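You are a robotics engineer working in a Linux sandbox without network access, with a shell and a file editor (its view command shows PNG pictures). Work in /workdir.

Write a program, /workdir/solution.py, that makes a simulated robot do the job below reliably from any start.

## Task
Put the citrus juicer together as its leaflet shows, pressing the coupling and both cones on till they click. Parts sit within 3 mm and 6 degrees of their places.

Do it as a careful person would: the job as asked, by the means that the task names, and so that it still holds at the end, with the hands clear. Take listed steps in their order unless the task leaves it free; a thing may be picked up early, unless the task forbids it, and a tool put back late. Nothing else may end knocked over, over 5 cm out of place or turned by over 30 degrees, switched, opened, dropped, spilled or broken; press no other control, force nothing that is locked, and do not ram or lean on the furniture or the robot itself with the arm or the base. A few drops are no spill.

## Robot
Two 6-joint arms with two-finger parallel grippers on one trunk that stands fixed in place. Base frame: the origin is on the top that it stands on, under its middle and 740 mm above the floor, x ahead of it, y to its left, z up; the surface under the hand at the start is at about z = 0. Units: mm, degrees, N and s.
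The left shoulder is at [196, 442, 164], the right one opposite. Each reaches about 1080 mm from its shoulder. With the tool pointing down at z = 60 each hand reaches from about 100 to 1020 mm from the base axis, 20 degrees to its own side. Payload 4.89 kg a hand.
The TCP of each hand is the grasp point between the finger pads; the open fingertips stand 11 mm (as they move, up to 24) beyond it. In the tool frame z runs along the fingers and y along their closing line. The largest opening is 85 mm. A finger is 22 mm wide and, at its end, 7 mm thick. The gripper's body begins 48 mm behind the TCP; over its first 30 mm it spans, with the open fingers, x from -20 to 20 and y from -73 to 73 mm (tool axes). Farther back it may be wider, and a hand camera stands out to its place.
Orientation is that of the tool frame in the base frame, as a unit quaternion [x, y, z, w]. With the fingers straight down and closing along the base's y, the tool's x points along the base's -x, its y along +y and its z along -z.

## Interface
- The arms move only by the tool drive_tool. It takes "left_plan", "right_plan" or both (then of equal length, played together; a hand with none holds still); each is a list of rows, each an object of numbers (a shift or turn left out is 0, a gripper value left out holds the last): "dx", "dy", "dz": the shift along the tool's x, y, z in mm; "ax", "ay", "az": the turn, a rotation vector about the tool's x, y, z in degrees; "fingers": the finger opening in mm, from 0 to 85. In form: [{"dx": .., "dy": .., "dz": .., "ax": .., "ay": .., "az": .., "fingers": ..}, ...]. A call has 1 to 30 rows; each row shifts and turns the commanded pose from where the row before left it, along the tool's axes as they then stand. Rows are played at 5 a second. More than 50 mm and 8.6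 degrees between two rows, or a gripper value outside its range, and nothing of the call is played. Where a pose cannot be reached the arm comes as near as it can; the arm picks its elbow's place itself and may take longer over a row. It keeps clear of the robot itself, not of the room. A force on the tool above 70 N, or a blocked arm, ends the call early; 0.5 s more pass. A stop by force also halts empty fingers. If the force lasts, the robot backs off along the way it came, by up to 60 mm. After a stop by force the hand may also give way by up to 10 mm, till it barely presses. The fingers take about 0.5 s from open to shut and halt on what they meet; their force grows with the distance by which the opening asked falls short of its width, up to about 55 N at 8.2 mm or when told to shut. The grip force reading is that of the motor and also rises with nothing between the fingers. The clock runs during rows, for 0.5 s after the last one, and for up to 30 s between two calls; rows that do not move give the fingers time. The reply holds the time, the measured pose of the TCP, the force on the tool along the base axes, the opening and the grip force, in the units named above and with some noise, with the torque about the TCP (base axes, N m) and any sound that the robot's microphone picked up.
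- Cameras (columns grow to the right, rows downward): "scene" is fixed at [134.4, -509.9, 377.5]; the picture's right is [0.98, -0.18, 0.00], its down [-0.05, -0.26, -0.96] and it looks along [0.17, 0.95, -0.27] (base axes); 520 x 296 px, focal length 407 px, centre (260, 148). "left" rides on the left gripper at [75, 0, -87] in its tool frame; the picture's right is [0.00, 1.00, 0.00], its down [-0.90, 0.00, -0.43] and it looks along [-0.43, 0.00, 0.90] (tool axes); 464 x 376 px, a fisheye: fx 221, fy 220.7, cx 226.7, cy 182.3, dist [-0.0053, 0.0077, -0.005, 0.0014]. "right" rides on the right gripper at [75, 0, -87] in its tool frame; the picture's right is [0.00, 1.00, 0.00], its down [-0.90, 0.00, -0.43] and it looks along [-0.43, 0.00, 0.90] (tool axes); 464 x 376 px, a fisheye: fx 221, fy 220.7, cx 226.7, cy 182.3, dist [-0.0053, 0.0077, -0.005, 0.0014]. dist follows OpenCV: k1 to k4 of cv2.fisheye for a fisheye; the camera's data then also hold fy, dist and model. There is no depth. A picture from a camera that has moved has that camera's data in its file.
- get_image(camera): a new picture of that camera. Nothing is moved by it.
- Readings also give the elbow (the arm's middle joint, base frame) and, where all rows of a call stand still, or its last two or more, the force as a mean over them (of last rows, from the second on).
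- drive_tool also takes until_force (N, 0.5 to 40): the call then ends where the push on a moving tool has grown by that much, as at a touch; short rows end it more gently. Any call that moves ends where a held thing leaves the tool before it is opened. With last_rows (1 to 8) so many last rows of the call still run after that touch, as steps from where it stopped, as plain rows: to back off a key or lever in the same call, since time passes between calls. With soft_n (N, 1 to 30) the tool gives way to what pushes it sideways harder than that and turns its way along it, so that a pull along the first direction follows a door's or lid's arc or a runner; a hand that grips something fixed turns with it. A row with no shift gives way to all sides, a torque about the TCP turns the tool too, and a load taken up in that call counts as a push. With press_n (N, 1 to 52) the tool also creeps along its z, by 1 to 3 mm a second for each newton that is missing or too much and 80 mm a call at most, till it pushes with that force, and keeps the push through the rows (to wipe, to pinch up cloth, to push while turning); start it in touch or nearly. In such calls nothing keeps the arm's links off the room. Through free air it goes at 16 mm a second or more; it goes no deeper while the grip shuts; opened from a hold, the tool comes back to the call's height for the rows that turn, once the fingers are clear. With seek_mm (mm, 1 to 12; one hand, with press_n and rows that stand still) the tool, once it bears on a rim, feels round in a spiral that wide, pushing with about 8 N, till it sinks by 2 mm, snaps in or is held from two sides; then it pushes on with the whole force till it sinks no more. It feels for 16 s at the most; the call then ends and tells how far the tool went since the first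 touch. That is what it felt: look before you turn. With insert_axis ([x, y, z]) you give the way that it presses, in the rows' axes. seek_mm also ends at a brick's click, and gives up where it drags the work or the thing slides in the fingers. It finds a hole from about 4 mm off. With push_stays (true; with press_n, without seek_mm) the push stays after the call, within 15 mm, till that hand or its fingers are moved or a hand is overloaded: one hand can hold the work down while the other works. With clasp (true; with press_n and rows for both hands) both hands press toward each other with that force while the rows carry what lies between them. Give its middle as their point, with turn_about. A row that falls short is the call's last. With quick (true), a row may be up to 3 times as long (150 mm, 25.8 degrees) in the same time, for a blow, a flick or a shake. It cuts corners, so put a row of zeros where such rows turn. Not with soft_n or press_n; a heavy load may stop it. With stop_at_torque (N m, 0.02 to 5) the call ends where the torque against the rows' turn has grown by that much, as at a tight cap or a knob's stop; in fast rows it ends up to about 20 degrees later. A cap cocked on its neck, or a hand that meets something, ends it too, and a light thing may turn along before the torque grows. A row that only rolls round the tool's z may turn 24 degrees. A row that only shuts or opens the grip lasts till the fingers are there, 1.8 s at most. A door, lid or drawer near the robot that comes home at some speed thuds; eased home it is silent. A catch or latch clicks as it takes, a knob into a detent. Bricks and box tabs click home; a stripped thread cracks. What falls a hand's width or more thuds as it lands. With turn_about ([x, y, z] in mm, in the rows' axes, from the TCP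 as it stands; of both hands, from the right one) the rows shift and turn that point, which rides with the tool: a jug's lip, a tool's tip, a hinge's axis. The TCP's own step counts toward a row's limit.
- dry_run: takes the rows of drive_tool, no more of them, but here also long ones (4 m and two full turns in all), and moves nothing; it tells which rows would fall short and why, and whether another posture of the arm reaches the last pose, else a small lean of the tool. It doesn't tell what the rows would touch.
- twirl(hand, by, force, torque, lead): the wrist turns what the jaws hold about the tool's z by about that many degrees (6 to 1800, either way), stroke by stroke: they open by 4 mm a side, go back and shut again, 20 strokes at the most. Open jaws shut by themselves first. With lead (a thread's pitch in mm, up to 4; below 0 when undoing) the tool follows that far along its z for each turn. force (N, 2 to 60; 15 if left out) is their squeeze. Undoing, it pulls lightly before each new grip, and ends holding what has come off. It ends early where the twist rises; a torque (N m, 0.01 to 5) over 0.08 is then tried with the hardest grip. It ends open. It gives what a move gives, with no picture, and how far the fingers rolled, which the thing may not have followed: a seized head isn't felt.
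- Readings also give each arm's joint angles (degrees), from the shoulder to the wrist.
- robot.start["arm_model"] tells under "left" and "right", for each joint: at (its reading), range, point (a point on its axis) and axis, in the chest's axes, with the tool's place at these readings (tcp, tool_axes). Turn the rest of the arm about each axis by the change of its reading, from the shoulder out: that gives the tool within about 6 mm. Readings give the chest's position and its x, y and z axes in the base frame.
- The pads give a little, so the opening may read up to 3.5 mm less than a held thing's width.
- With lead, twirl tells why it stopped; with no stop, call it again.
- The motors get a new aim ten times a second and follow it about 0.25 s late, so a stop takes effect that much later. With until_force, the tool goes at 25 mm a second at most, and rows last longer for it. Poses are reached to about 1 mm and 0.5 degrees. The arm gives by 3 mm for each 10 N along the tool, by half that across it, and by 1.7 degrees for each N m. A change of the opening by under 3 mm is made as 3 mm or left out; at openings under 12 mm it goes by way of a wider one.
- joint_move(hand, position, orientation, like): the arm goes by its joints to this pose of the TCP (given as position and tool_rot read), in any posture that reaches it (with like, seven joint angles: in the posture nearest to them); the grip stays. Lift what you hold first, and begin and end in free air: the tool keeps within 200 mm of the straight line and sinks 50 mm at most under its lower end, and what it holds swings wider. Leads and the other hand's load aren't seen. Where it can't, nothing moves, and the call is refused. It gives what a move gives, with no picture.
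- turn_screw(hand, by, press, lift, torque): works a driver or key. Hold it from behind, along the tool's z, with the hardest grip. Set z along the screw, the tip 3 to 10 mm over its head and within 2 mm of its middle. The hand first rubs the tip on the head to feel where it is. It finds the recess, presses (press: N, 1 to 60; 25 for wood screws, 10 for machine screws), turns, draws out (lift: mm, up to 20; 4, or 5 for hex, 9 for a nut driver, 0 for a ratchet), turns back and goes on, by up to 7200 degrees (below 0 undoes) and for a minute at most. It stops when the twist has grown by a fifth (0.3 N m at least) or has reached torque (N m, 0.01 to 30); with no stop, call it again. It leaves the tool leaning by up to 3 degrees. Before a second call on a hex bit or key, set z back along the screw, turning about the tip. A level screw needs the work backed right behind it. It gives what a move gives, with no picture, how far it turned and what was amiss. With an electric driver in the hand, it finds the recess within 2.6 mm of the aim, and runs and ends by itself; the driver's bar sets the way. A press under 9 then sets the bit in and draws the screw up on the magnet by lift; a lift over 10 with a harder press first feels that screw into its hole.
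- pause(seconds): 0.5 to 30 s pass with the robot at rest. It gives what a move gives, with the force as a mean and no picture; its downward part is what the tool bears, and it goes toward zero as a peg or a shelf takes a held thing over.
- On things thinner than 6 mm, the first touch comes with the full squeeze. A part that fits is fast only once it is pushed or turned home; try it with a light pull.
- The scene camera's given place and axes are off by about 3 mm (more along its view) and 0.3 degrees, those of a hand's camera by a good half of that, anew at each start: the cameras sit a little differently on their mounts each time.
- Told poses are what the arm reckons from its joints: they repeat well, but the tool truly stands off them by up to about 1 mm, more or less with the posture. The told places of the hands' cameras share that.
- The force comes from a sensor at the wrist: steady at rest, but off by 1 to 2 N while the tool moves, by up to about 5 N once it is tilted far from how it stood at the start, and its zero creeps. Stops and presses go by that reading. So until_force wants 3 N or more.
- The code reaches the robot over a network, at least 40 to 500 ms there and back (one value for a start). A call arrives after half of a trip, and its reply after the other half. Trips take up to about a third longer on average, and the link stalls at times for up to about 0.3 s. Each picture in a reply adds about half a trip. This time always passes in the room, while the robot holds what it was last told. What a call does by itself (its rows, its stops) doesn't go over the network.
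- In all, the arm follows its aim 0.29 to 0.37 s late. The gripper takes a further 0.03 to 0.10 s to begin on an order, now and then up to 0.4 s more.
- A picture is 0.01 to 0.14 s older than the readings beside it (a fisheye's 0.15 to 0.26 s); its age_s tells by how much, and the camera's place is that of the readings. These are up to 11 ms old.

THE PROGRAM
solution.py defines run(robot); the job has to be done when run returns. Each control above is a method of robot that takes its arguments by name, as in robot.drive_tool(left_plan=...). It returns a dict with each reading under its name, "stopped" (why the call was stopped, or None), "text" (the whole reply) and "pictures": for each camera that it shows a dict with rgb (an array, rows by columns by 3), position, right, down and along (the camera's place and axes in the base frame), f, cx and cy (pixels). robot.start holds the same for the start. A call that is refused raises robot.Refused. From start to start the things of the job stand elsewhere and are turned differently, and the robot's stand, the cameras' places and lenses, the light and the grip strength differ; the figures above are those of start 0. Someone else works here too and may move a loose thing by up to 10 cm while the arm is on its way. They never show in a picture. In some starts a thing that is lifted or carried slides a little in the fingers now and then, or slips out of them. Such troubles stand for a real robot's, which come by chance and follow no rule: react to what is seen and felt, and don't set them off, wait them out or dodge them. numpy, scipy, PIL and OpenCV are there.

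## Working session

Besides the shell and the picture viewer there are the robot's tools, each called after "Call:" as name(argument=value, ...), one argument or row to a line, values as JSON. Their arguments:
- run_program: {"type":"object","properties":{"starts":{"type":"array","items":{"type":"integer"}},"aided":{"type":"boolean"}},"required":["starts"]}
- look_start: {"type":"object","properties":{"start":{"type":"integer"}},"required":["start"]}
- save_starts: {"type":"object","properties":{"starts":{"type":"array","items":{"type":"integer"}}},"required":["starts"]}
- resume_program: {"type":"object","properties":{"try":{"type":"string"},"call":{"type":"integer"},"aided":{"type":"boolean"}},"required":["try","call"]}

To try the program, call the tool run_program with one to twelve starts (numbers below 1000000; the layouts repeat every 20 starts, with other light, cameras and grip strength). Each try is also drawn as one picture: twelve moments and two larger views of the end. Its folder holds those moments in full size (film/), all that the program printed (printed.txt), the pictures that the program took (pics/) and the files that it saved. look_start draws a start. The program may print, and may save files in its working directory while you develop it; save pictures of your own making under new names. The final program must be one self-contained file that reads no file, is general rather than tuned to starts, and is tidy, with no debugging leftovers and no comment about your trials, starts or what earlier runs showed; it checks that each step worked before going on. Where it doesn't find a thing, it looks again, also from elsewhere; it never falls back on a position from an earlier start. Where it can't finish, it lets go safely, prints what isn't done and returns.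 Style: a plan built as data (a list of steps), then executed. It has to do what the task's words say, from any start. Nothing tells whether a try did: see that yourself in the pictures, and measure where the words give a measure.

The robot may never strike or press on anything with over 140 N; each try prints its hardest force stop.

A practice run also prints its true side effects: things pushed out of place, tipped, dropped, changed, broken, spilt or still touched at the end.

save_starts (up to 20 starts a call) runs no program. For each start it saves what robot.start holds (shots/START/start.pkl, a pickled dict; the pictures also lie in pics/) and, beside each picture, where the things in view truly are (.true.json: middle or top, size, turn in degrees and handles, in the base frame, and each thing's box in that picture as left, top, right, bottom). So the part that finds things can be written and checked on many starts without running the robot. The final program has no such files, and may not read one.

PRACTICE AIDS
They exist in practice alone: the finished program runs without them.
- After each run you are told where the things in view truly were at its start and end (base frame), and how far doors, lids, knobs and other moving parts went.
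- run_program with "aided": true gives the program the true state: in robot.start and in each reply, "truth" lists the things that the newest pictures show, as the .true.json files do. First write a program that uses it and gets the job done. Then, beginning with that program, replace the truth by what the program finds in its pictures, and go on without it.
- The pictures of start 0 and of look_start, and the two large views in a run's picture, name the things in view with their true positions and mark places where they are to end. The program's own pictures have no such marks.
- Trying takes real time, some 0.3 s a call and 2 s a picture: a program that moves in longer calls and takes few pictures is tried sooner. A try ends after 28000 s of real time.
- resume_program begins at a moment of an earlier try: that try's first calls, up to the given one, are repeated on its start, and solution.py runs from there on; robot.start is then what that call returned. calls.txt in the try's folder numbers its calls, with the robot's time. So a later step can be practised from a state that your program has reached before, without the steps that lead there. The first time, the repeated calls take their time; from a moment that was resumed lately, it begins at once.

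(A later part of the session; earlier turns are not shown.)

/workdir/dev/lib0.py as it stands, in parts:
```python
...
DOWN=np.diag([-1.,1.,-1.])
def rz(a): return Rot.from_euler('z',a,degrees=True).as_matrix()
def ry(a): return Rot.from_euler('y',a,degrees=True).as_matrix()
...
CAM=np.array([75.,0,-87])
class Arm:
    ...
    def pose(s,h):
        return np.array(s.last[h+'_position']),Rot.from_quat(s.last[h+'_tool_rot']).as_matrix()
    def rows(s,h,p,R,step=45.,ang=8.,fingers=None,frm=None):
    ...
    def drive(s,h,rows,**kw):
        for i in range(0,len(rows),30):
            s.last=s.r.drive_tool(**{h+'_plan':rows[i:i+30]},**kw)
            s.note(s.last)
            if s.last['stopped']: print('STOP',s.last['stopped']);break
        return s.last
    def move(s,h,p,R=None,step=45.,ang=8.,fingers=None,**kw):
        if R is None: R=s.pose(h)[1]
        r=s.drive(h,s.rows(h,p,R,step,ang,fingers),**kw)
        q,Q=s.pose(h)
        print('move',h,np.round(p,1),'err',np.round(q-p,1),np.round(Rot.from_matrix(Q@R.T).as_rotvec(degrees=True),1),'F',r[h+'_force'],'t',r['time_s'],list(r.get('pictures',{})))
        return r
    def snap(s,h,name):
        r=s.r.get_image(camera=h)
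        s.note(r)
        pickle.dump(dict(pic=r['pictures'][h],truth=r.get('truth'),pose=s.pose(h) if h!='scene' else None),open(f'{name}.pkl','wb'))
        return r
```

```bash
cd /workdir; ls -R runs/003_start13 | head -60; cat runs/003_start13/calls.txt | cut -c1-200 | head; cat > dev/und.py <<'E'
import numpy as np,cv2,pickle
def project(pic,P):
    P=np.asarray(P,float)
    R=np.array([pic['right'],pic['down'],pic['along']]);q=(P-np.array(pic['position']))@R.T
    if 'dist' not in pic: return q[...,:2]/q[...,2:]*pic['f']+[pic['cx'],pic['cy']]
    r=np.hypot(q[...,0],q[...,1]);th=np.arctan2(r,q[...,2]);k=pic['dist'];t2=th*th
    td=th*(1+t2*(k[0]+t2*(k[1]+t2*(k[2]+t2*k[3]))));s=td/np.maximum(r,1e-9)
    return np.stack([q[...,0]*s*pic['f']+pic['cx'],q[...,1]*s*pic['fy']+pic['cy']],-1)
def rect(pic,c,u,v,w,h,sc):
    X,Y=np.meshgrid((np.arange(int(w*sc))+.5)/sc-w/2,(np.arange(int(h*sc))+.5)/sc-h/2)
    P=np.array(c)+X[...,None]*np.array(u)+Y[...,None]*np.array(v)
    m=project(pic,P).astype(np.float32)
    return cv2.remap(pic['rgb'],m[...,0],m[...,1],cv2.INTER_CUBIC)[...,::-1]
E
python3 - <<'E'
import sys; sys.path.insert(0,'dev')
from und import *
import glob
for k in range(7):
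    d=pickle.load(open(glob.glob(f'runs/003_start13/**/leaf{k}.pkl',recursive=True)[0],'rb'))
    im=rect(d['pic'],[615,100,133],[0,-1,0],[-.47,0,-.88],460,340,3)
    cv2.imwrite(f'v/leaf{k}.png',im)
E
```

```text
runs/003_start13:
calls.txt
film
film.png
leaf0.pkl
leaf1.pkl
leaf2.pkl
leaf3.pkl
leaf4.pkl
leaf5.pkl
leaf6.pkl
pics
printed.txt
solution.py

runs/003_start13/film:
00_0s.png
01_0s.png
02_6s.png
03_6s.png
04_6s.png
05_12s.png
06_12s.png
07_17s.png
08_17s.png
09_17s.png
10_20s.png
11_20s.png

runs/003_start13/pics:
000_left.json
000_left.png
000_right.json
000_right.png
000_scene.json
000_scene.png
005_left.json
005_left.png
007_left.json
007_left.png
009_left.json
009_left.png
012_left.json
012_left.png
014_left.json
014_left.png
016_left.json
016_left.png
019_left.json
019_left.png
1 2.0 s drive_tool
2 3.9 s drive_tool
3 5.8 s drive_tool
4 6.1 s get_image
5 8.1 s drive_tool
6 8.3 s get_image
7 9.9 s drive_tool
8 10.2 s get_image
9 11.8 s drive_tool
10 12.0 s get_image
```

View /workdir/v/leaf0.png

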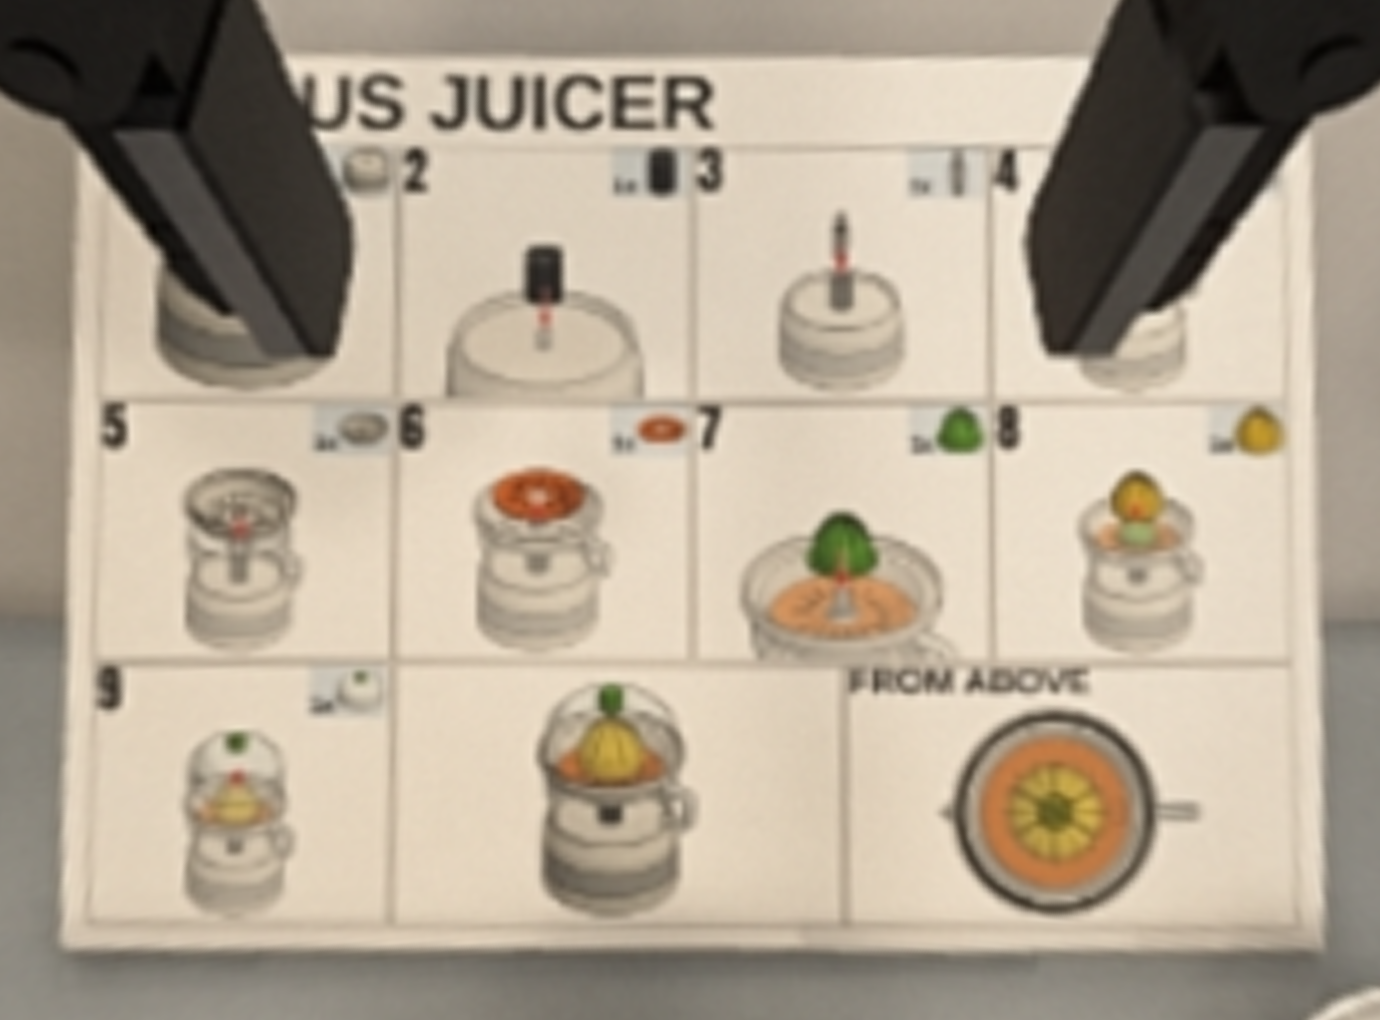

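```bash
cd /workdir; python3 - <<'E'
import cv2,numpy as np
L=[cv2.imread(f'v/leaf{k}.png') for k in range(7)]
top=np.hstack([L[1][120:420,60:480],L[2][120:420,480:920],L[3][120:420,920:1340]])
bot=np.hstack([L[6][380:960,60:480],L[5][380:960,480:920],L[4][380:960,920:1340]])
cv2.imwrite('v/leafm.png',np.vstack([top,bot]))
E
```

```text
(no output)
```

View /workdir/v/leafm.png

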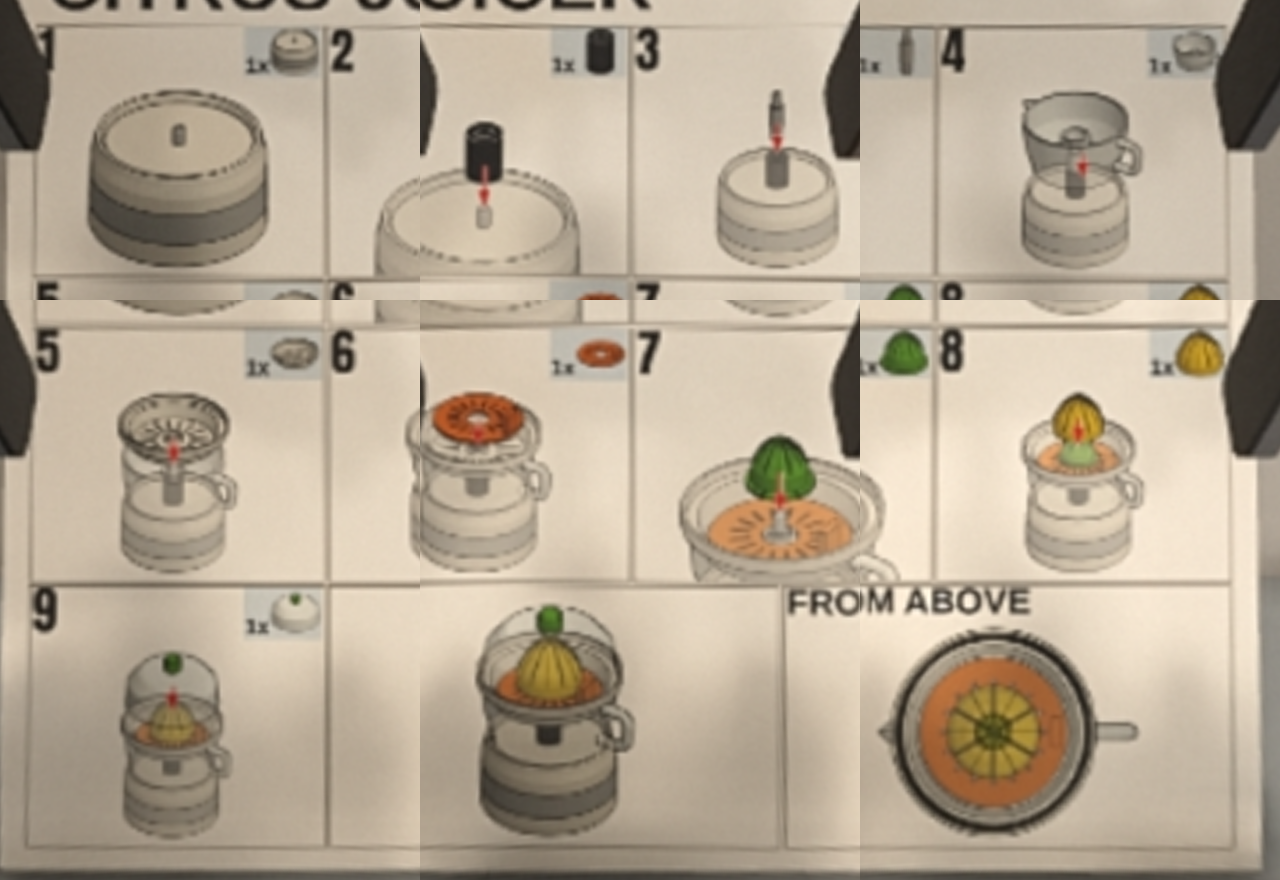

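View /workdir/runs/003_start13/film.png

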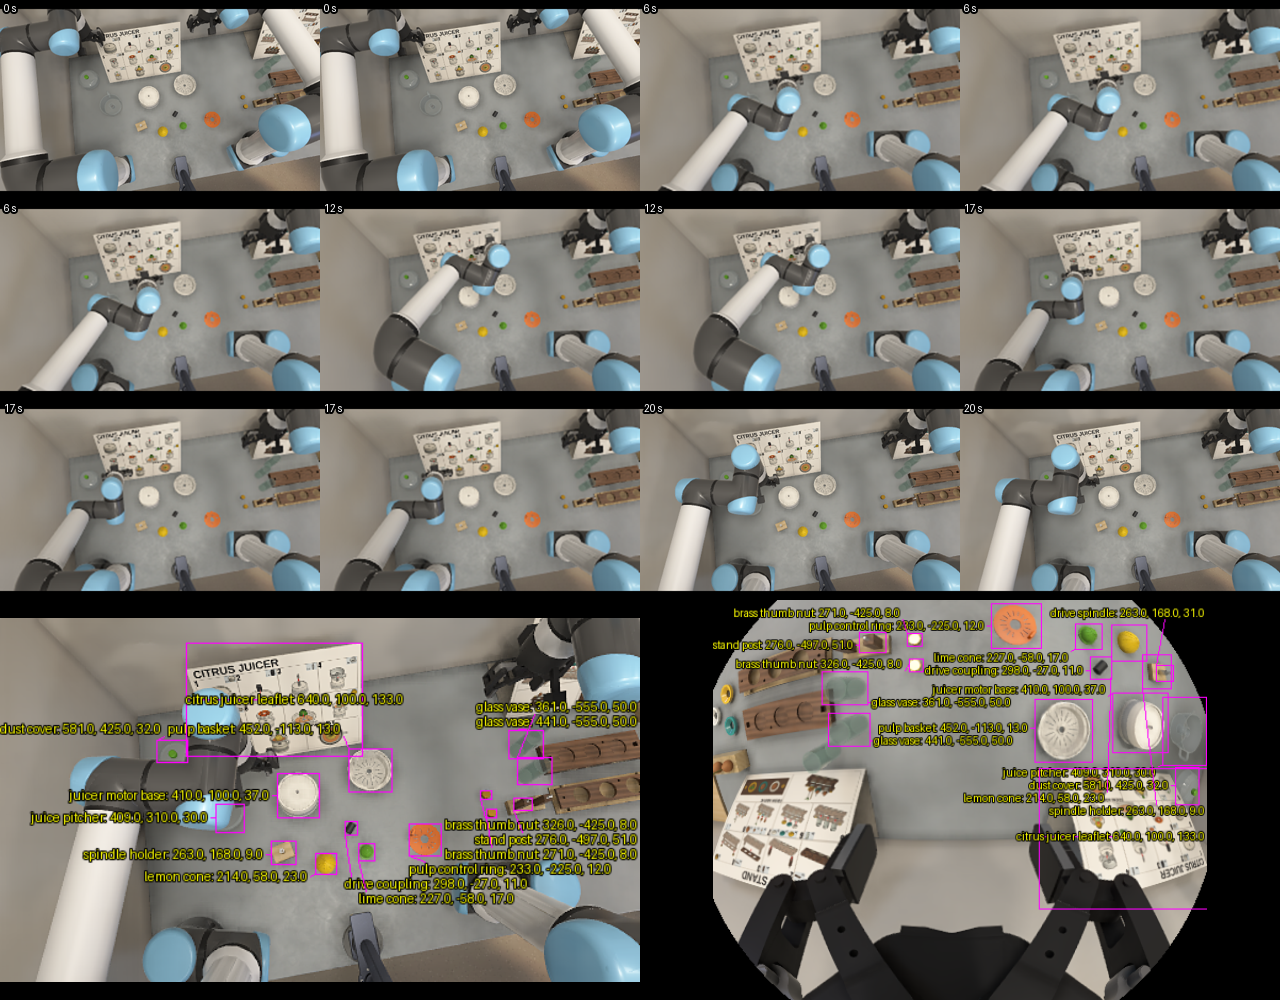

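```bash
cd /workdir; cat dev/lib0.py > solution.py; cat >> solution.py <<'E'
def run(robot):
    a=Arm(robot)
    h='left'
    a.move('right',[450,-450,400])
    a.move(h,[400,200,300],DOWN)
    def look(name,c,az,tilt,dist,tag,off=0):
        R=rz(az)@ry(-tilt)@DOWN
        along=R@np.array([-0.43,0,0.903]); down=R@np.array([-0.903,0,-0.43])
        d=along*np.cos(np.radians(off))-down*np.sin(np.radians(off))
        p=np.array(c)-d*dist-R@CAM
        q,Q=a.pose(h)
        a.move(h,[q[0],q[1],max(q[2],130)])
        a.move(h,[p[0],p[1],max(p[2],130)],R)
        a.move(h,p,R)
        a.snap(h,f'{tag}')
    T=a.truth
    base=T['juicer motor base']['centre']
    look('b',[base[0],base[1],70],0,0,130,'base_top',off=25)
    look('b',[base[0],base[1],74],0,0,130,'base_obl',off=0)
    look('b',[base[0],base[1],50],0,35,190,'base_side',off=0)
    c=T['juice pitcher']['centre']
    look('p',[c[0],c[1],50],0,0,140,'pit_top',off=25)
    look('p',[c[0],c[1],40],-90,30,185,'pit_side',off=0)
    c=T['drive spindle']['centre']
    look('s',[c[0],c[1],50],0,0,115,'spi_top',off=25)
    look('s',[c[0],c[1],40],-60,35,140,'spi_side',off=0)
    c=T['lemon cone']['centre']
    look('s',[c[0],c[1],30],-45,0,115,'lemon_top',off=25)
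    look('s',[c[0],c[1],30],-90,35,150,'lemon_side',off=0)
    c=T['lime cone']['centre']
    look('s',[c[0],c[1],25],-45,0,115,'lime_top',off=25)
    c=T['drive coupling']['centre']
    look('s',[c[0],c[1],15],-45,0,110,'cpl_top',off=25)
    look('s',[c[0],c[1],11],48,30,160,'cpl_a',off=0)
    look('s',[c[0],c[1],11],-132,30,160,'cpl_b',off=0)
    c=T['pulp basket']['centre']
    look('s',[c[0],c[1],20],-45,0,130,'bas_top',off=25)
    look('s',[c[0],c[1],20],-45,30,180,'bas_side',off=0)
    c=T['pulp control ring']['centre']
    look('s',[c[0],c[1],10],-60,0,120,'ring_top',off=25)
    look('s',[c[0],c[1],10],-60,30,160,'ring_side',off=0)
    c=T['lime cone']['centre']
    look('s',[c[0],c[1],20],-120,35,160,'lime_side',off=0)
    a.move(h,[300,200,300],DOWN)
    c=T['dust cover']['centre']
    look('s',[c[0],c[1],50],0,0,140,'cov_top',off=25)
    look('s',[c[0],c[1],40],0,35,180,'cov_side',off=0)
E
```

```text
(no output)
```

Call:
run_program(
  starts=[13],
  aided=true,
)

```text
start 13: the program ran to its end; ended at 114 s after 83 calls; force stops 0; side effects: none; picture: runs/004_start13/film.png
truly, at the start (base frame, mm): juicer motor base middle [410.0, 100.0, 37.0], turned 78.0 degrees; drive spindle middle [263.0, 168.0, 31.0], turned -77.0 degrees; juice pitcher middle [409.0, 310.0, 30.0], turned 8.0 degrees; pulp basket middle [452.0, -113.0, 13.0], turned -87.0 degrees; pulp control ring middle [233.0, -225.0, 12.0], turned 55.0 degrees; dust cover middle [581.0, 425.0, 32.0], turned 174.0 degrees; drive coupling middle [298.0, -27.0, 11.0], turned 138.0 degrees; lime cone middle [227.0, -58.0, 17.0], turned 89.0 degrees; lemon cone middle [214.0, 58.0, 23.0], turned 63.0 degrees; citrus juicer leaflet middle [640.0, 100.0, 133.0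], turned -90.0 degrees
truly, at the end (base frame, mm): juicer motor base middle [410.0, 100.0, 37.0], turned 78.0 degrees; drive spindle middle [263.0, 168.0, 31.0], turned -77.0 degrees; juice pitcher middle [409.0, 310.0, 30.0], turned 8.0 degrees; pulp basket middle [452.0, -113.0, 13.0], turned -87.0 degrees; pulp control ring middle [233.0, -225.0, 12.0], turned 55.0 degrees; dust cover middle [581.0, 425.0, 32.0], turned 174.0 degrees; drive coupling middle [298.0, -27.0, 11.0], turned 138.0 degrees; lime cone middle [227.0, -58.0, 17.0], turned 89.0 degrees; lemon cone middle [214.0, 58.0, 23.0], turned 63.0 degrees; citrus juicer leaflet middle [640.0, 100.0, 133.0], turned -90.0 degrees; glass vase middle [441.0, -555.0, 50.0], turned -90.0 degrees; glass vase middle [361.0, -555.0, 50.0], turned -90.0 degrees; stand post middle [276.0, -497.0, 51.0], turned -90.0 degrees; spindle holder middle [263.0, 168.0, 9.0], turned -77.0 degrees; glass vase middle [494.0, -630.0, 50.0], turned -90.0 degrees; stand post middle [276.0, -553.0, 51.0], turned -90.0 degrees
3  0. ] F [0.7, -0.4, -0.3] t 77.8 []
move left [ 504.3 -165.3  130. ] err [-0.7 -0.2 -0.8] [-0.2  0.2 -0. ] F [0.3, 0.4, 0.2] t 81.1 []
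move left [ 504.3 -165.3   63. ] err [ 0.   0.3 -0.4] [ 0.1  0.1 -0.1] F [0.1, 0.4, 0.4] t 82.8 []
move left [ 504.3 -165.   130. ] err [ 0.3 -0.1  0.6] [ 0.1 -0.1 -0. ] F [0.1, 0.0, 0.4] t 84.4 []
move left [423.8 -84.8 130. ] err [-0.3 -0.1 -0.2] [-0.2  0.1 -0.1] F [-0.2, 0.0, -0.3] t 86.1 []
move left [423.8 -84.8  84.2] err [-0.2 -0.4 -0.3] [-0.1  0.  -0.1] F [-0.2, 0.5, 0.5] t 87.4 []
move left [423.6 -85.2 130. ] err [-0.1  0.  -0.1] [0. 0. 0.] F [-0.4, 0.1, -0.4] t 89.1 []
move left [ 270.  -289.1  130. ] err [ 0.8 -0.3 -0.8] [0.1 0.1 0.3] F [0.4, 0.3, 0.1] t 91.3 []
move left [ 270.  -289.1   43. ] err [0.9 0.4 0.9] [ 0.3 -0.   0.3] F [0.1, 0.2, 0.5] t 92.6 []
move left [ 270.9 -288.7  130. ] err [ 0.  -0.2  0.2] [-0.2 -0.  -0. ] F [0.0, 0.2, -0.4] t 94.3 []
move left [ 221.3 -204.8  130. ] err [ 49.6 -84.1  -0.1] [26.  15.   0.3] F [0.0, 0.1, -0.6] t 95.4 []
move left [ 221.3 -204.8   62.9] err [ 48.3 -82.8  66. ] [25.7 14.6 -0.1] F [0.1, 0.3, 0.2] t 96.5 []
move left [ 269.6 -287.6  130. ] err [ 0.2 -0.1 -0.4] [0.1 0.1 0.1] F [0.3, 0.1, -0.3] t 98.0 []
move left [240.9 -33.8 130. ] err [  28.9 -253.9   -0.4] [36.2 -0.1 58.1] F [0.2, 0.1, 0.0] t 99.1 []
move left [240.9 -33.8  70.6] err [  28.9 -253.9   59. ] [36.2 -0.1 58.1] F [0.4, 0.1, -0.2] t 100.2 []
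move left [300 200 300] err [ 0.  -0.6  1. ] [-0.1  0.1  0.1] F [0.4, 0.3, -0.2] t 104.0 []
move left [300.  199.4 301. ] err [ 0.  -0.2 -0.1] [ 0.2 -0.1 -0. ] F [0.6, 0.1, -0.2] t 105.2 []
STOP stopped in row 11 (left hand): the arm was blocked; the commanded pose is now the measured one
move left [654.9 425.  130. ] err [-63.8 -43.2  31.8] [-0.2  0.6 -0.2] F [0.2, 0.8, 0.4] t 108.1 []
STOP stopped in row 2 (left hand): the arm was blocked; the commanded pose is now the measured one
move left [654.9 425.  103. ] err [-61.4 -42.9  57.7] [-0.1  0.3 -0.5] F [0.4, 0.2, 0.3] t 109.1 []
move left [593.5 382.1 160.7] err [ 0.  -0.1 -0.3] [0. 0. 0.] F [0.1, 0.5, 0.6] t 110.6 []
STOP stopped in row 3 (left hand): the arm was blocked; the commanded pose is now the measured one
move left [535.7 425.  130. ] err [ 54.7 -54.4  29. ] [-0.  33.6 -0.6] F [0.3, 0.7, 0.2] t 112.5 []
STOP stopped in row 4 (left hand): the arm was blocked; the commanded pose is now the measured one
move left [535.7 425.  100.5] err [ 37.8 -37.6  39.6] [ 0.  23.1 -0.5] F [0.2, 0.4, 0.4] t 114.0 []
```

```bash
cd /workdir; cat > dev/sheet.py <<'E'
import sys,pickle,cv2,numpy as np,glob
sys.path.insert(0,'/workdir/dev')
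from und import *
def load(run,n): return pickle.load(open(f'{run}/{n}.pkl','rb'))
def persp(pic,c,w,px=500):
    c=np.array(c,float);d=c-pic['position'];d/=np.linalg.norm(d)
    if abs(d[2])>0.99: u=np.array([0,-1.,0]);u-=d*(u@d)
    else: u=np.cross(d,[0,0,1.])
    u/=np.linalg.norm(u);v=np.cross(d,u)
    im=np.ascontiguousarray(rect(pic,c,u,v,w,w,px/w+1e-6))
    return im
def grid(ims,n):
    ims=list(ims)
    while len(ims)%n: ims.append(np.zeros_like(ims[0]))
    return np.vstack([np.hstack(ims[i:i+n]) for i in range(0,len(ims),n)])
def lab(im,t):
    cv2.putText(im,t,(4,16),0,0.5,(0,255,255),1);return im
E
python3 - <<'E'
import sys; sys.path.insert(0,'dev')
from sheet import *
run='runs/004_start13'
L=[('base_top',[410,100,70],140),('base_obl',[410,100,70],50),('base_side',[410,100,45],150),('pit_top',[409,310,50],190),('pit_side',[409,310,30],190),('spi_side',[263,168,35],70)]
cv2.imwrite('v/a.png',grid([lab(persp(load(run,n)['pic'],c,w),f'{n} {w}mm') for n,c,w in L],3))
L=[('spi_top',[263,168,50],50),('lemon_top',[214,58,20],70),('lemon_side',[214,58,20],70),('lime_top',[227,-58,15],60),('cpl_top',[298,-27,11],50),('cpl_a',[298,-27,11],50),('cpl_b',[298,-27,11],50),('bas_top',[452,-113,15],150),('bas_side',[452,-113,15],150),('ring_top',[233,-225,3],110),('ring_side',[233,-225,5],110),('cov_side',[581,425,30],150)]
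cv2.imwrite('v/b.png',grid([lab(persp(load(run,n)['pic'],c,w,400),f'{n} {w}mm') for n,c,w in L],4))
E
```

```text
(no output)
```

View /workdir/v/a.png

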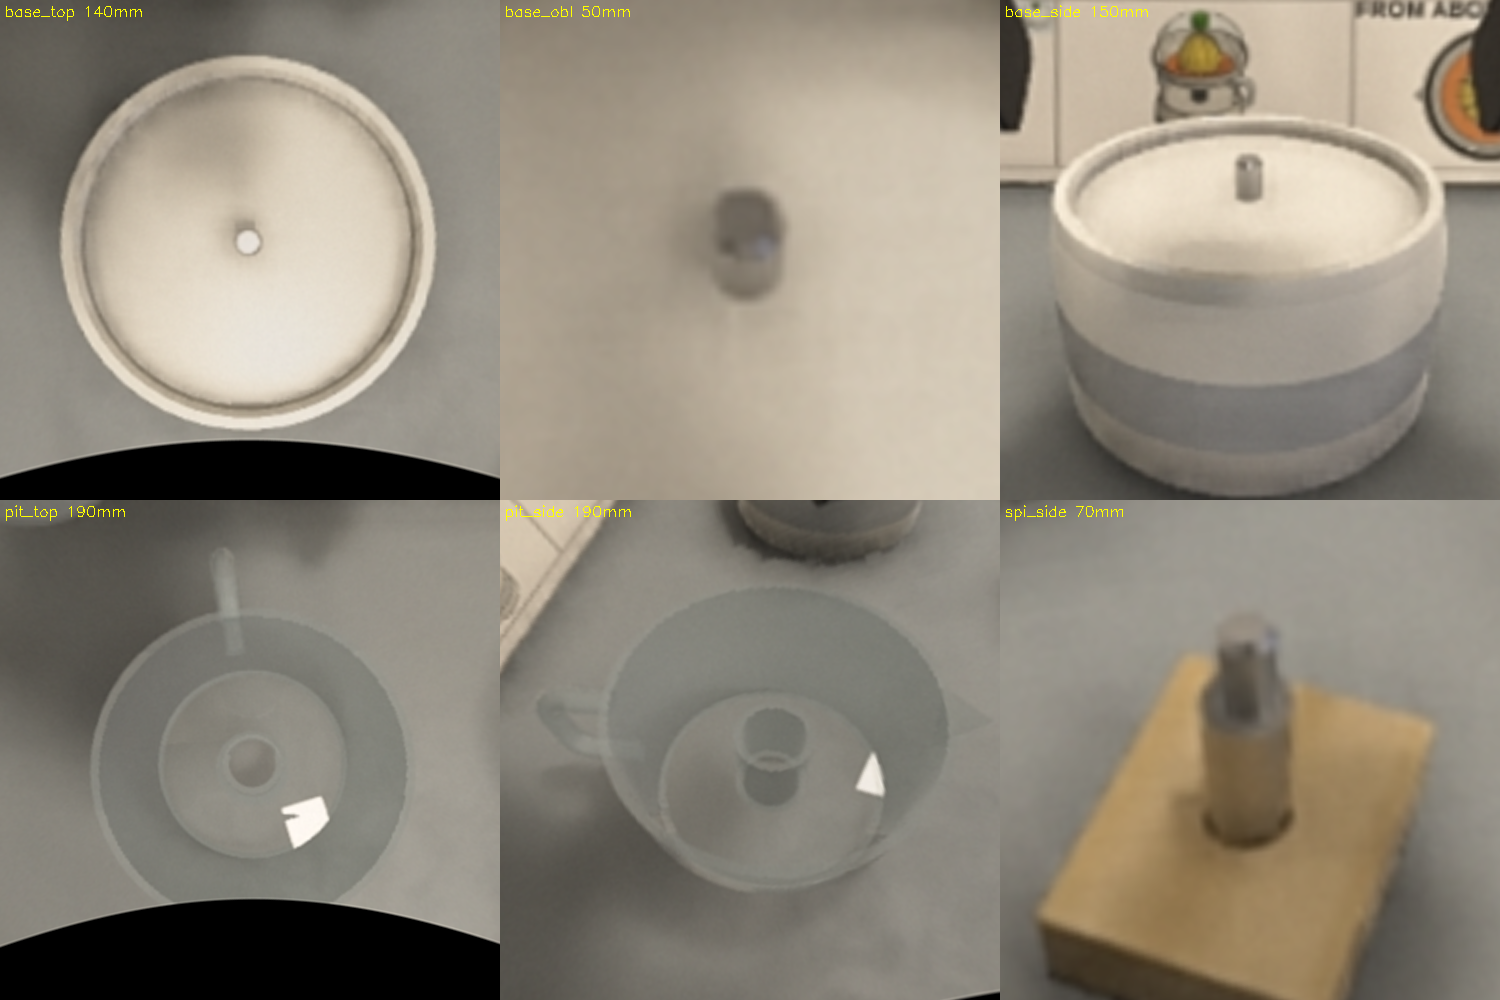

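View /workdir/v/b.png

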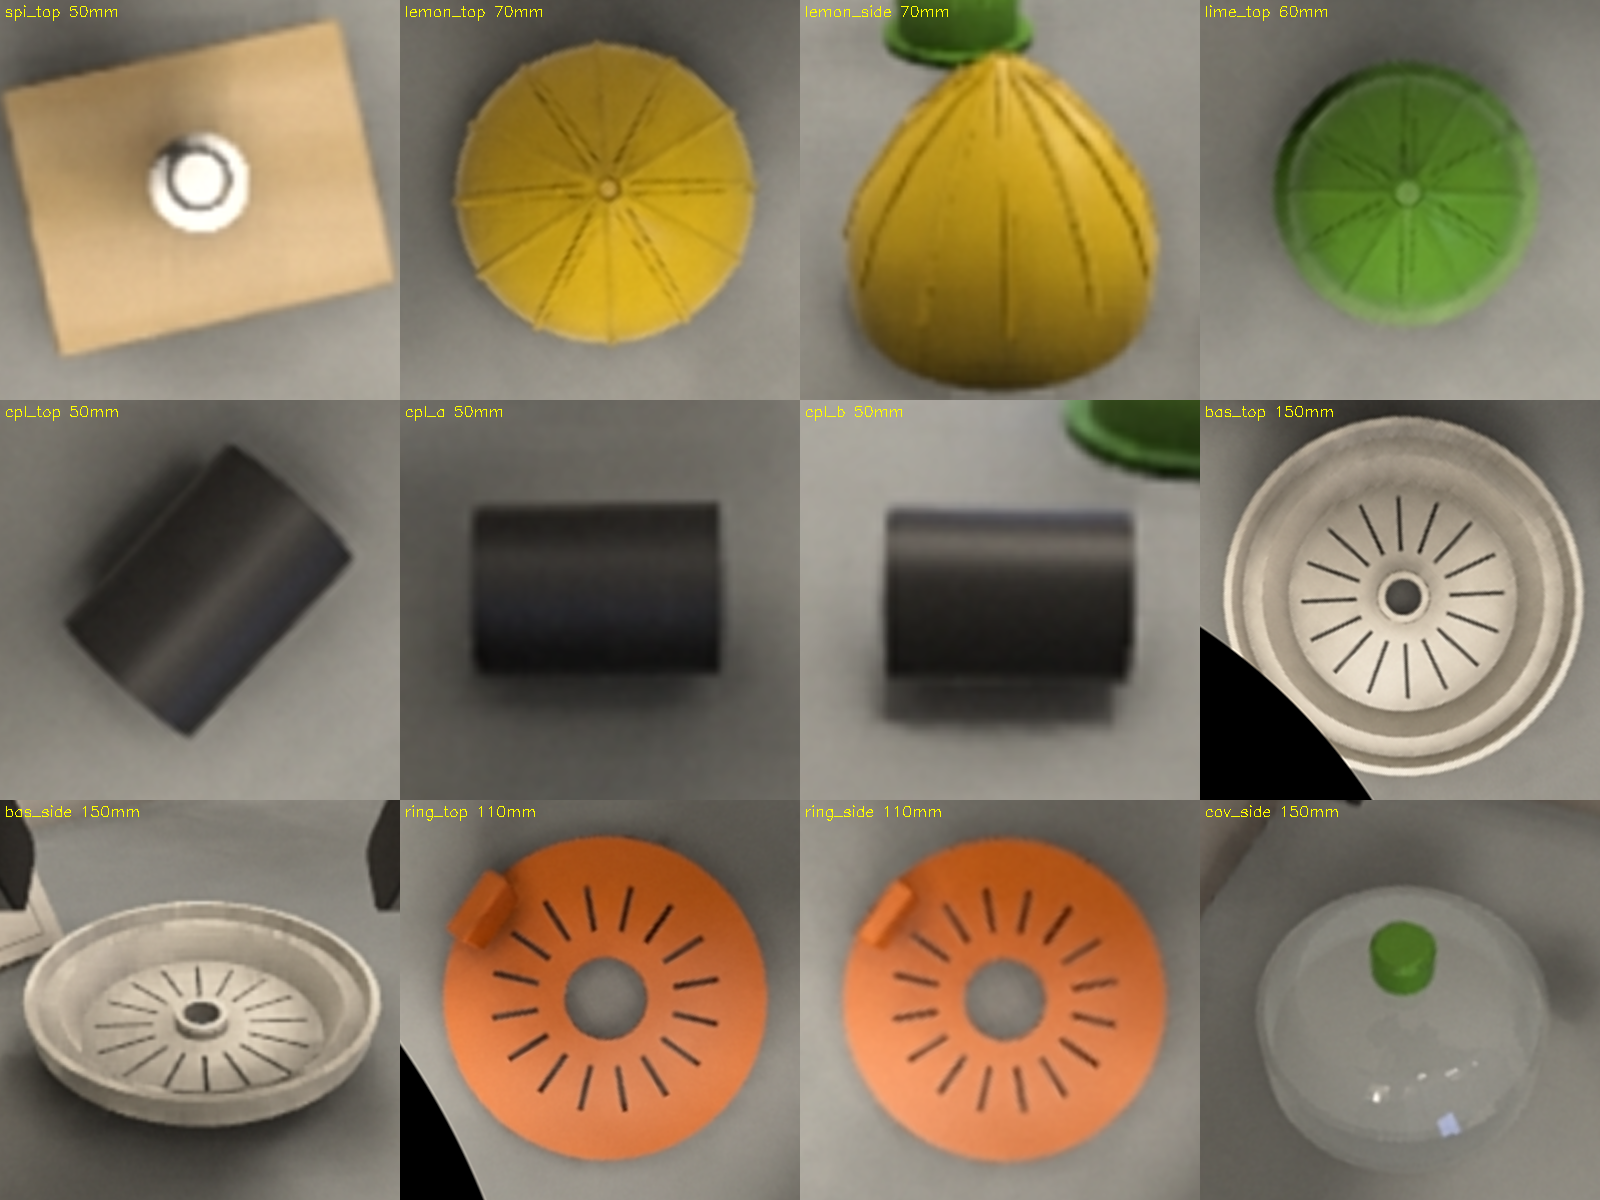

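```bash
cd /workdir; cat dev/lib0.py > solution.py; cat >> solution.py <<'E'
def run(robot):
    a=Arm(robot)
    h='left'
    a.move('right',[450,-450,400])
    a.move(h,[400,200,300],DOWN)
    def look(name,c,az,tilt,dist,tag,off=0,flip=0):
        R=rz(az)@ry(-tilt)@rz(flip)@DOWN
        along=R@np.array([-0.43,0,0.903]); down=R@np.array([-0.903,0,-0.43])
        d=along*np.cos(np.radians(off))-down*np.sin(np.radians(off))
        p=np.array(c)-d*dist-R@CAM
        q,Q=a.pose(h)
        a.move(h,[q[0],q[1],max(q[2],150)])
        a.move(h,[p[0],p[1],max(p[2],150)],R)
        a.move(h,p,R)
        a.snap(h,f'{tag}')
    T=a.truth
    c=T['drive coupling']['centre']
    look('s',[c[0],c[1],11],-42,25,150,'cpl_a',off=0)
    look('s',[c[0],c[1],11],-42,0,125,'cpl_a2',off=-15)
    a.move(h,[c[0],c[1],150],rz(48)@DOWN)
    look('s',[c[0],c[1],11],138,25,150,'cpl_b',off=0)
    look('s',[c[0],c[1],11],138,0,125,'cpl_b2',off=-15)
    a.move(h,[c[0],c[1],300],rz(138)@DOWN)
    a.move(h,[500,100,300],rz(150)@DOWN); a.snap(h,'label1')
    a.move(h,[440,0,170],rz(120)@DOWN); a.snap(h,'label2')
    a.move(h,[400,100,350],rz(90)@DOWN)
    a.move(h,[400,380,350],rz(90)@DOWN); a.snap(h,'wall1')
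    a.move(h,[400,380,350],rz(0)@DOWN); a.snap(h,'wall2')
    a.move(h,[300,200,400],rz(0)@DOWN); a.snap(h,'wall3')
    a.move(h,[330,60,150],rz(90)@DOWN)
    a.move(h,[330,-130,150],rz(0)@DOWN)
    for g in (85,60,40,20,0):
        a.move(h,[330,-140,35],DOWN,fingers=g)
        a.drive(h,[dict(fingers=g)]*3)
        a.snap(h,f'gap{g}')
        r=a.move(h,[330,-140,0],DOWN,step=2,until_force=4)
        print('gap',g,r['left_finger_gap'],r['left_position'],r['left_force'],r['stopped'])
    a.move(h,[330,-140,150],DOWN,fingers=85)
    r=robot.dry_run(left_plan=a.rows(h,[177,478,60],DOWN,step=200))
    print(r)
    r=robot.dry_run(left_plan=a.rows(h,[250,478,60],DOWN,step=2000))
    print(r)
    r=robot.dry_run(left_plan=a.rows(h,[400,200,160],DOWN,step=2000))
    print(r)
    r=robot.dry_run(right_plan=a.rows('right',[177,478,60],DOWN,step=200))
    print(r)
E
```

```text
(no output)
```

Call:
run_program(
  starts=[13],
  aided=true,
)

```text
start 13: the program ran to its end; ended at 83 s after 58 calls; force stops 0; side effects: none; picture: runs/005_start13/film.png
truly, at the start (base frame, mm): juicer motor base middle [410.0, 100.0, 37.0], turned 78.0 degrees; drive spindle middle [263.0, 168.0, 31.0], turned -77.0 degrees; juice pitcher middle [409.0, 310.0, 30.0], turned 8.0 degrees; pulp basket middle [452.0, -113.0, 13.0], turned -87.0 degrees; pulp control ring middle [233.0, -225.0, 12.0], turned 55.0 degrees; dust cover middle [581.0, 425.0, 32.0], turned 174.0 degrees; drive coupling middle [298.0, -27.0, 11.0], turned 138.0 degrees; lime cone middle [227.0, -58.0, 17.0], turned 89.0 degrees; lemon cone middle [214.0, 58.0, 23.0], turned 63.0 degrees; citrus juicer leaflet middle [640.0, 100.0, 133.0], turned -90.0 degrees
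truly, at the end (base frame, mm): juicer motor base middle [410.0, 100.0, 37.0], turned 78.0 degrees; juice pitcher middle [409.0, 310.0, 30.0], turned 8.0 degrees; pulp basket middle [452.0, -113.0, 13.0], turned -87.0 degrees; pulp control ring middle [233.0, -225.0, 12.0], turned 55.0 degrees; dust cover middle [581.0, 425.0, 32.0], turned 174.0 degrees; drive coupling middle [298.0, -27.0, 11.0], turned 138.0 degrees; lime cone middle [227.0, -58.0, 17.0], turned 89.0 degrees; lemon cone middle [214.0, 58.0, 23.0], turned 63.0 degrees; brass thumb nut middle [326.0, -425.0, 8.0], turned -90.0 degrees; brass thumb nut middle [271.0, -425.0, 8.0], turned -90.0 degrees; spindle holder middle [263.0, 168.0, 9.0], turned -77.0 degrees; glass vase middle [441.0, -555.0, 50.0], turned -90.0 degrees; stand post middle [276.0, -497.0, 51.0], turned -90.0 degrees; glass vase middle [361.0, -555.0, 50.0], turned -90.0 degrees; citrus juicer leaflet middle [640.0, 100.0, 133.0], turned -90.0 degrees; glass vase middle [494.0, -630.0, 50.0], turned -90.0 degrees
s; no clear posture reaches the last pose from here)', 'right hand would fall short': 'row 2, 3, 4, 5, 6 (row 2: the arm would meet the other arm; short by 93.0 mm and 0.0 degrees; no clear posture reaches the last pose from here)', 'truth': [{'name': 'juicer motor base', 'centre': [410.0, 100.0, 37.0], 'size': [116.0, 116.0, 74.0], 'yaw': 78.0, 'tilt': 0, 'foot_top_z': [0.0, 74.0]}, {'name': 'drive spindle', 'centre': [263.0, 168.0, 31.0], 'size': [13.0, 13.0, 54.0], 'yaw': -77.0, 'tilt': 0, 'foot_top_z': [4.0, 58.0]}, {'name': 'juice pitcher', 'centre': [409.0, 310.0, 30.0], 'size': [159.0, 116.0, 60.0], 'yaw': 8.0, 'tilt': 0, 'foot_top_z': [0.0, 60.0]}, {'name': 'pulp basket', 'centre': [452.0, -113.0, 13.0], 'size':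 [125.0, 125.0, 26.0], 'yaw': -87.0, 'tilt': 0, 'foot_top_z': [0.0, 26.0]}, {'name': 'pulp control ring', 'centre': [233.0, -225.0, 12.0], 'size': [90.0, 90.0, 23.0], 'yaw': 55.0, 'tilt': 0, 'foot_top_z': [0.0, 23.0]}, {'name': 'dust cover', 'centre': [581.0, 425.0, 32.0], 'size': [116.0, 116.0, 64.0], 'yaw': 174.0, 'tilt': 0, 'foot_top_z': [0.0, 64.0]}, {'name': 'drive coupling', 'centre': [298.0, -27.0, 11.0], 'size': [22.0, 22.0, 30.0], 'yaw': 138.0, 'tilt': 91, 'foot_top_z': [0.0, 22.0]}, {'name': 'lime cone', 'centre': [227.0, -58.0, 17.0], 'size': [44.0, 44.0, 34.0], 'yaw': 89.0, 'tilt': 0, 'foot_top_z': [0.0, 34.0]}, {'name': 'lemon cone', 'centre': [214.0, 58.0, 23.0], 'size': [56.0, 56.0, 46.0], 'yaw': 63.0, 'tilt': 0, 'foot_top_z': [0.0, 46.0]}, {'name': 'brass thumb nut', 'centre': [326.0, -425.0, 8.0], 'size': [24.0, 24.0, 16.0], 'yaw': -90.0, 'tilt': 0, 'foot_top_z': [0.0, 16.0]}, {'name': 'brass thumb nut', 'centre': [271.0, -425.0, 8.0], 'size': [24.0, 24.0, 16.0], 'yaw': -90.0, 'tilt': 0, 'foot_top_z': [0.0, 16.0]}, {'name': 'spindle holder', 'centre': [263.0, 168.0, 9.0], 'size': [56.0, 44.0, 18.0], 'yaw': -77.0, 'tilt': 0, 'foot_top_z': [0.0, 18.0]}, {'name': 'glass vase', 'centre': [441.0, -555.0, 50.0], 'size': [46.0, 46.0, 100.0], 'yaw': -90.0, 'tilt': 0, 'foot_top_z': [0.0, 100.0]}, {'name': 'stand post', 'centre': [276.0, -497.0, 51.0], 'size': [20.0, 20.0, 92.0], 'yaw': -90.0, 'tilt': 0, 'foot_top_z': [5.0, 97.0]}, {'name': 'glass vase', 'centre': [361.0, -555.0, 50.0], 'size': [46.0, 46.0, 100.0], 'yaw': -90.0, 'tilt': 0, 'foot_top_z': [0.0, 100.0]}, {'name': 'citrus juicer leaflet', 'centre': [640.0, 100.0, 133.0], 'size': [420.0, 193.0, 265.0], 'yaw': -90.0, 'tilt': 0, 'foot_top_z': [0.0, 265.0]}], 'pictures': {}}
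```

```bash
cd /workdir; grep -v '^move' runs/005*/printed.txt | cut -c1-900
```

```text
STOP stopped in row 15 (left hand): the force on the tool changed by as much as was asked; the commanded pose now lies on the row's line, as far along as the tool got
gap 85 85.3 [330.5, -139.8, 10.9] [0.7, 0.2, 1.2] stopped in row 15 (left hand): the force on the tool changed by as much as was asked; the commanded pose now lies on the row's line, as far along as the tool got
STOP stopped in row 11 (left hand): the force on the tool changed by as much as was asked; the commanded pose now lies on the row's line, as far along as the tool got
gap 60 60.5 [329.8, -139.9, 18.9] [0.3, 0.1, 0.7] stopped in row 11 (left hand): the force on the tool changed by as much as was asked; the commanded pose now lies on the row's line, as far along as the tool got
STOP stopped in row 9 (left hand): the force on the tool changed by as much as was asked; the commanded pose now lies on the row's line, as far along as the tool got
gap 40 40.3 [329.9, -139.6, 22.7] [0.5, -0.1, 1.3] stopped in row 9 (left hand): the force on the tool changed by as much as was asked; the commanded pose now lies on the row's line, as far along as the tool got
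STOP stopped in row 8 (left hand): the force on the tool changed by as much as was asked; the commanded pose now lies on the row's line, as far along as the tool got
gap 20 20.5 [330.2, -140.0, 24.0] [0.0, 0.1, 1.1] stopped in row 8 (left hand): the force on the tool changed by as much as was asked; the commanded pose now lies on the row's line, as far along as the tool got
STOP stopped in row 8 (left hand): the force on the tool changed by as much as was asked; the commanded pose now lies on the row's line, as far along as the tool got
gap 0 0.0 [329.8, -140.2, 24.0] [0.4, 0.2, 1.3] stopped in row 8 (left hand): the force on the tool changed by as much as was asked; the commanded pose now lies on the row's line, as far along as the tool got
{'stopped': None, 'text': "left hand would fall short: row 3, 4 (row 3: the arm would meet the robot's body; short by 54.0 mm and 0.0 degrees; no clear posture reaches the last pose from here)", 'left hand would fall short': "row 3, 4 (row 3: the arm would meet the robot's body; short by 54.0 mm and 0.0 degrees; no clear posture reaches the last pose from here)", 'truth': [{'name': 'juicer motor base', 'centre': [410.0, 100.0, 37.0], 'size': [116.0, 116.0, 74.0], 'yaw': 78.0, 'tilt': 0, 'foot_top_z': [0.0, 74.0]}, {'name': 'drive spindle', 'centre': [263.0, 168.0, 31.0], 'size': [13.0, 13.0, 54.0], 'yaw': -77.0, 'tilt': 0, 'foot_top_z': [4.0, 58.0]}, {'name': 'juice pitcher', 'centre': [409.0, 310.0, 30.0], 'size': [159.0, 116.0, 60.0], 'yaw': 8.0, 'tilt': 0, 'foot_top_z': [0.0, 60.0]}, {'name': 'pulp basket', 'centre': [452.0, -113.0, 13.0], 'size': [125.0, 125.0, 26.0], 'yaw': -87.0, '
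{'stopped': None, 'text': "left hand would fall short: row 1 (row 1: the arm would meet the robot's body; short by 147.0 mm and 0.0 degrees; no clear posture reaches the last pose from here; it does with the tool turned by [-11.0, 11.0, 0.0] degrees about the base axes)", 'left hand would fall short': "row 1 (row 1: the arm would meet the robot's body; short by 147.0 mm and 0.0 degrees; no clear posture reaches the last pose from here; it does with the tool turned by [-11.0, 11.0, 0.0] degrees about the base axes)", 'truth': [{'name': 'juicer motor base', 'centre': [410.0, 100.0, 37.0], 'size': [116.0, 116.0, 74.0], 'yaw': 78.0, 'tilt': 0, 'foot_top_z': [0.0, 74.0]}, {'name': 'drive spindle', 'centre': [263.0, 168.0, 31.0], 'size': [13.0, 13.0, 54.0], 'yaw': -77.0, 'tilt': 0, 'foot_top_z': [4.0, 58.0]}, {'name': 'juice pitcher', 'centre': [409.0, 310.0, 30.0], 'size': [159.0, 116.0, 60.0
{'stopped': None, 'text': 'every row is in reach', 'every row is in reach': '', 'truth': [{'name': 'juicer motor base', 'centre': [410.0, 100.0, 37.0], 'size': [116.0, 116.0, 74.0], 'yaw': 78.0, 'tilt': 0, 'foot_top_z': [0.0, 74.0]}, {'name': 'drive spindle', 'centre': [263.0, 168.0, 31.0], 'size': [13.0, 13.0, 54.0], 'yaw': -77.0, 'tilt': 0, 'foot_top_z': [4.0, 58.0]}, {'name': 'juice pitcher', 'centre': [409.0, 310.0, 30.0], 'size': [159.0, 116.0, 60.0], 'yaw': 8.0, 'tilt': 0, 'foot_top_z': [0.0, 60.0]}, {'name': 'pulp basket', 'centre': [452.0, -113.0, 13.0], 'size': [125.0, 125.0, 26.0], 'yaw': -87.0, 'tilt': 0, 'foot_top_z': [0.0, 26.0]}, {'name': 'pulp control ring', 'centre': [233.0, -225.0, 12.0], 'size': [90.0, 90.0, 23.0], 'yaw': 55.0, 'tilt': 0, 'foot_top_z': [0.0, 23.0]}, {'name': 'dust cover', 'centre': [581.0, 425.0, 32.0], 'size': [116.0, 116.0, 64.0], 'yaw': 174.0, 'tilt'
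{'stopped': None, 'text': 'right hand would fall short: row 2, 3, 4, 5, 6 (row 2: the arm would meet the other arm; short by 93.0 mm and 0.0 degrees; no clear posture reaches the last pose from here)', 'right hand would fall short': 'row 2, 3, 4, 5, 6 (row 2: the arm would meet the other arm; short by 93.0 mm and 0.0 degrees; no clear posture reaches the last pose from here)', 'truth': [{'name': 'juicer motor base', 'centre': [410.0, 100.0, 37.0], 'size': [116.0, 116.0, 74.0], 'yaw': 78.0, 'tilt': 0, 'foot_top_z': [0.0, 74.0]}, {'name': 'drive spindle', 'centre': [263.0, 168.0, 31.0], 'size': [13.0, 13.0, 54.0], 'yaw': -77.0, 'tilt': 0, 'foot_top_z': [4.0, 58.0]}, {'name': 'juice pitcher', 'centre': [409.0, 310.0, 30.0], 'size': [159.0, 116.0, 60.0], 'yaw': 8.0, 'tilt': 0, 'foot_top_z': [0.0, 60.0]}, {'name': 'pulp basket', 'centre': [452.0, -113.0, 13.0], 'size': [125.0, 125.0, 26.0], '
```

```bash
cd /workdir; python3 - <<'E'
import sys; sys.path.insert(0,'dev')
from sheet import *
run='runs/005_start13'
L=[('cpl_a',[298,-27,11],50),('cpl_a2',[298,-27,11],50),('cpl_b',[298,-27,11],50),('cpl_b2',[298,-27,11],50)]
ims=[lab(persp(load(run,n)['pic'],c,w,376),f'{n} {w}mm') for n,c,w in L]
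ims=[np.clip(255*(im/255.)**0.6,0,255).astype(np.uint8) for im in ims]
row0=np.hstack(ims)[:,:1392] if 0 else cv2.resize(np.hstack(ims),(1392,348))
raw=[lab(np.ascontiguousarray(load(run,n)['pic']['rgb'][...,::-1]),n) for n in ['label1','label2','wall1','wall2','wall3','gap20']]
cv2.imwrite('v/a.png',np.vstack([row0,grid(raw,3)]))
E
```

```text
(no output)
```

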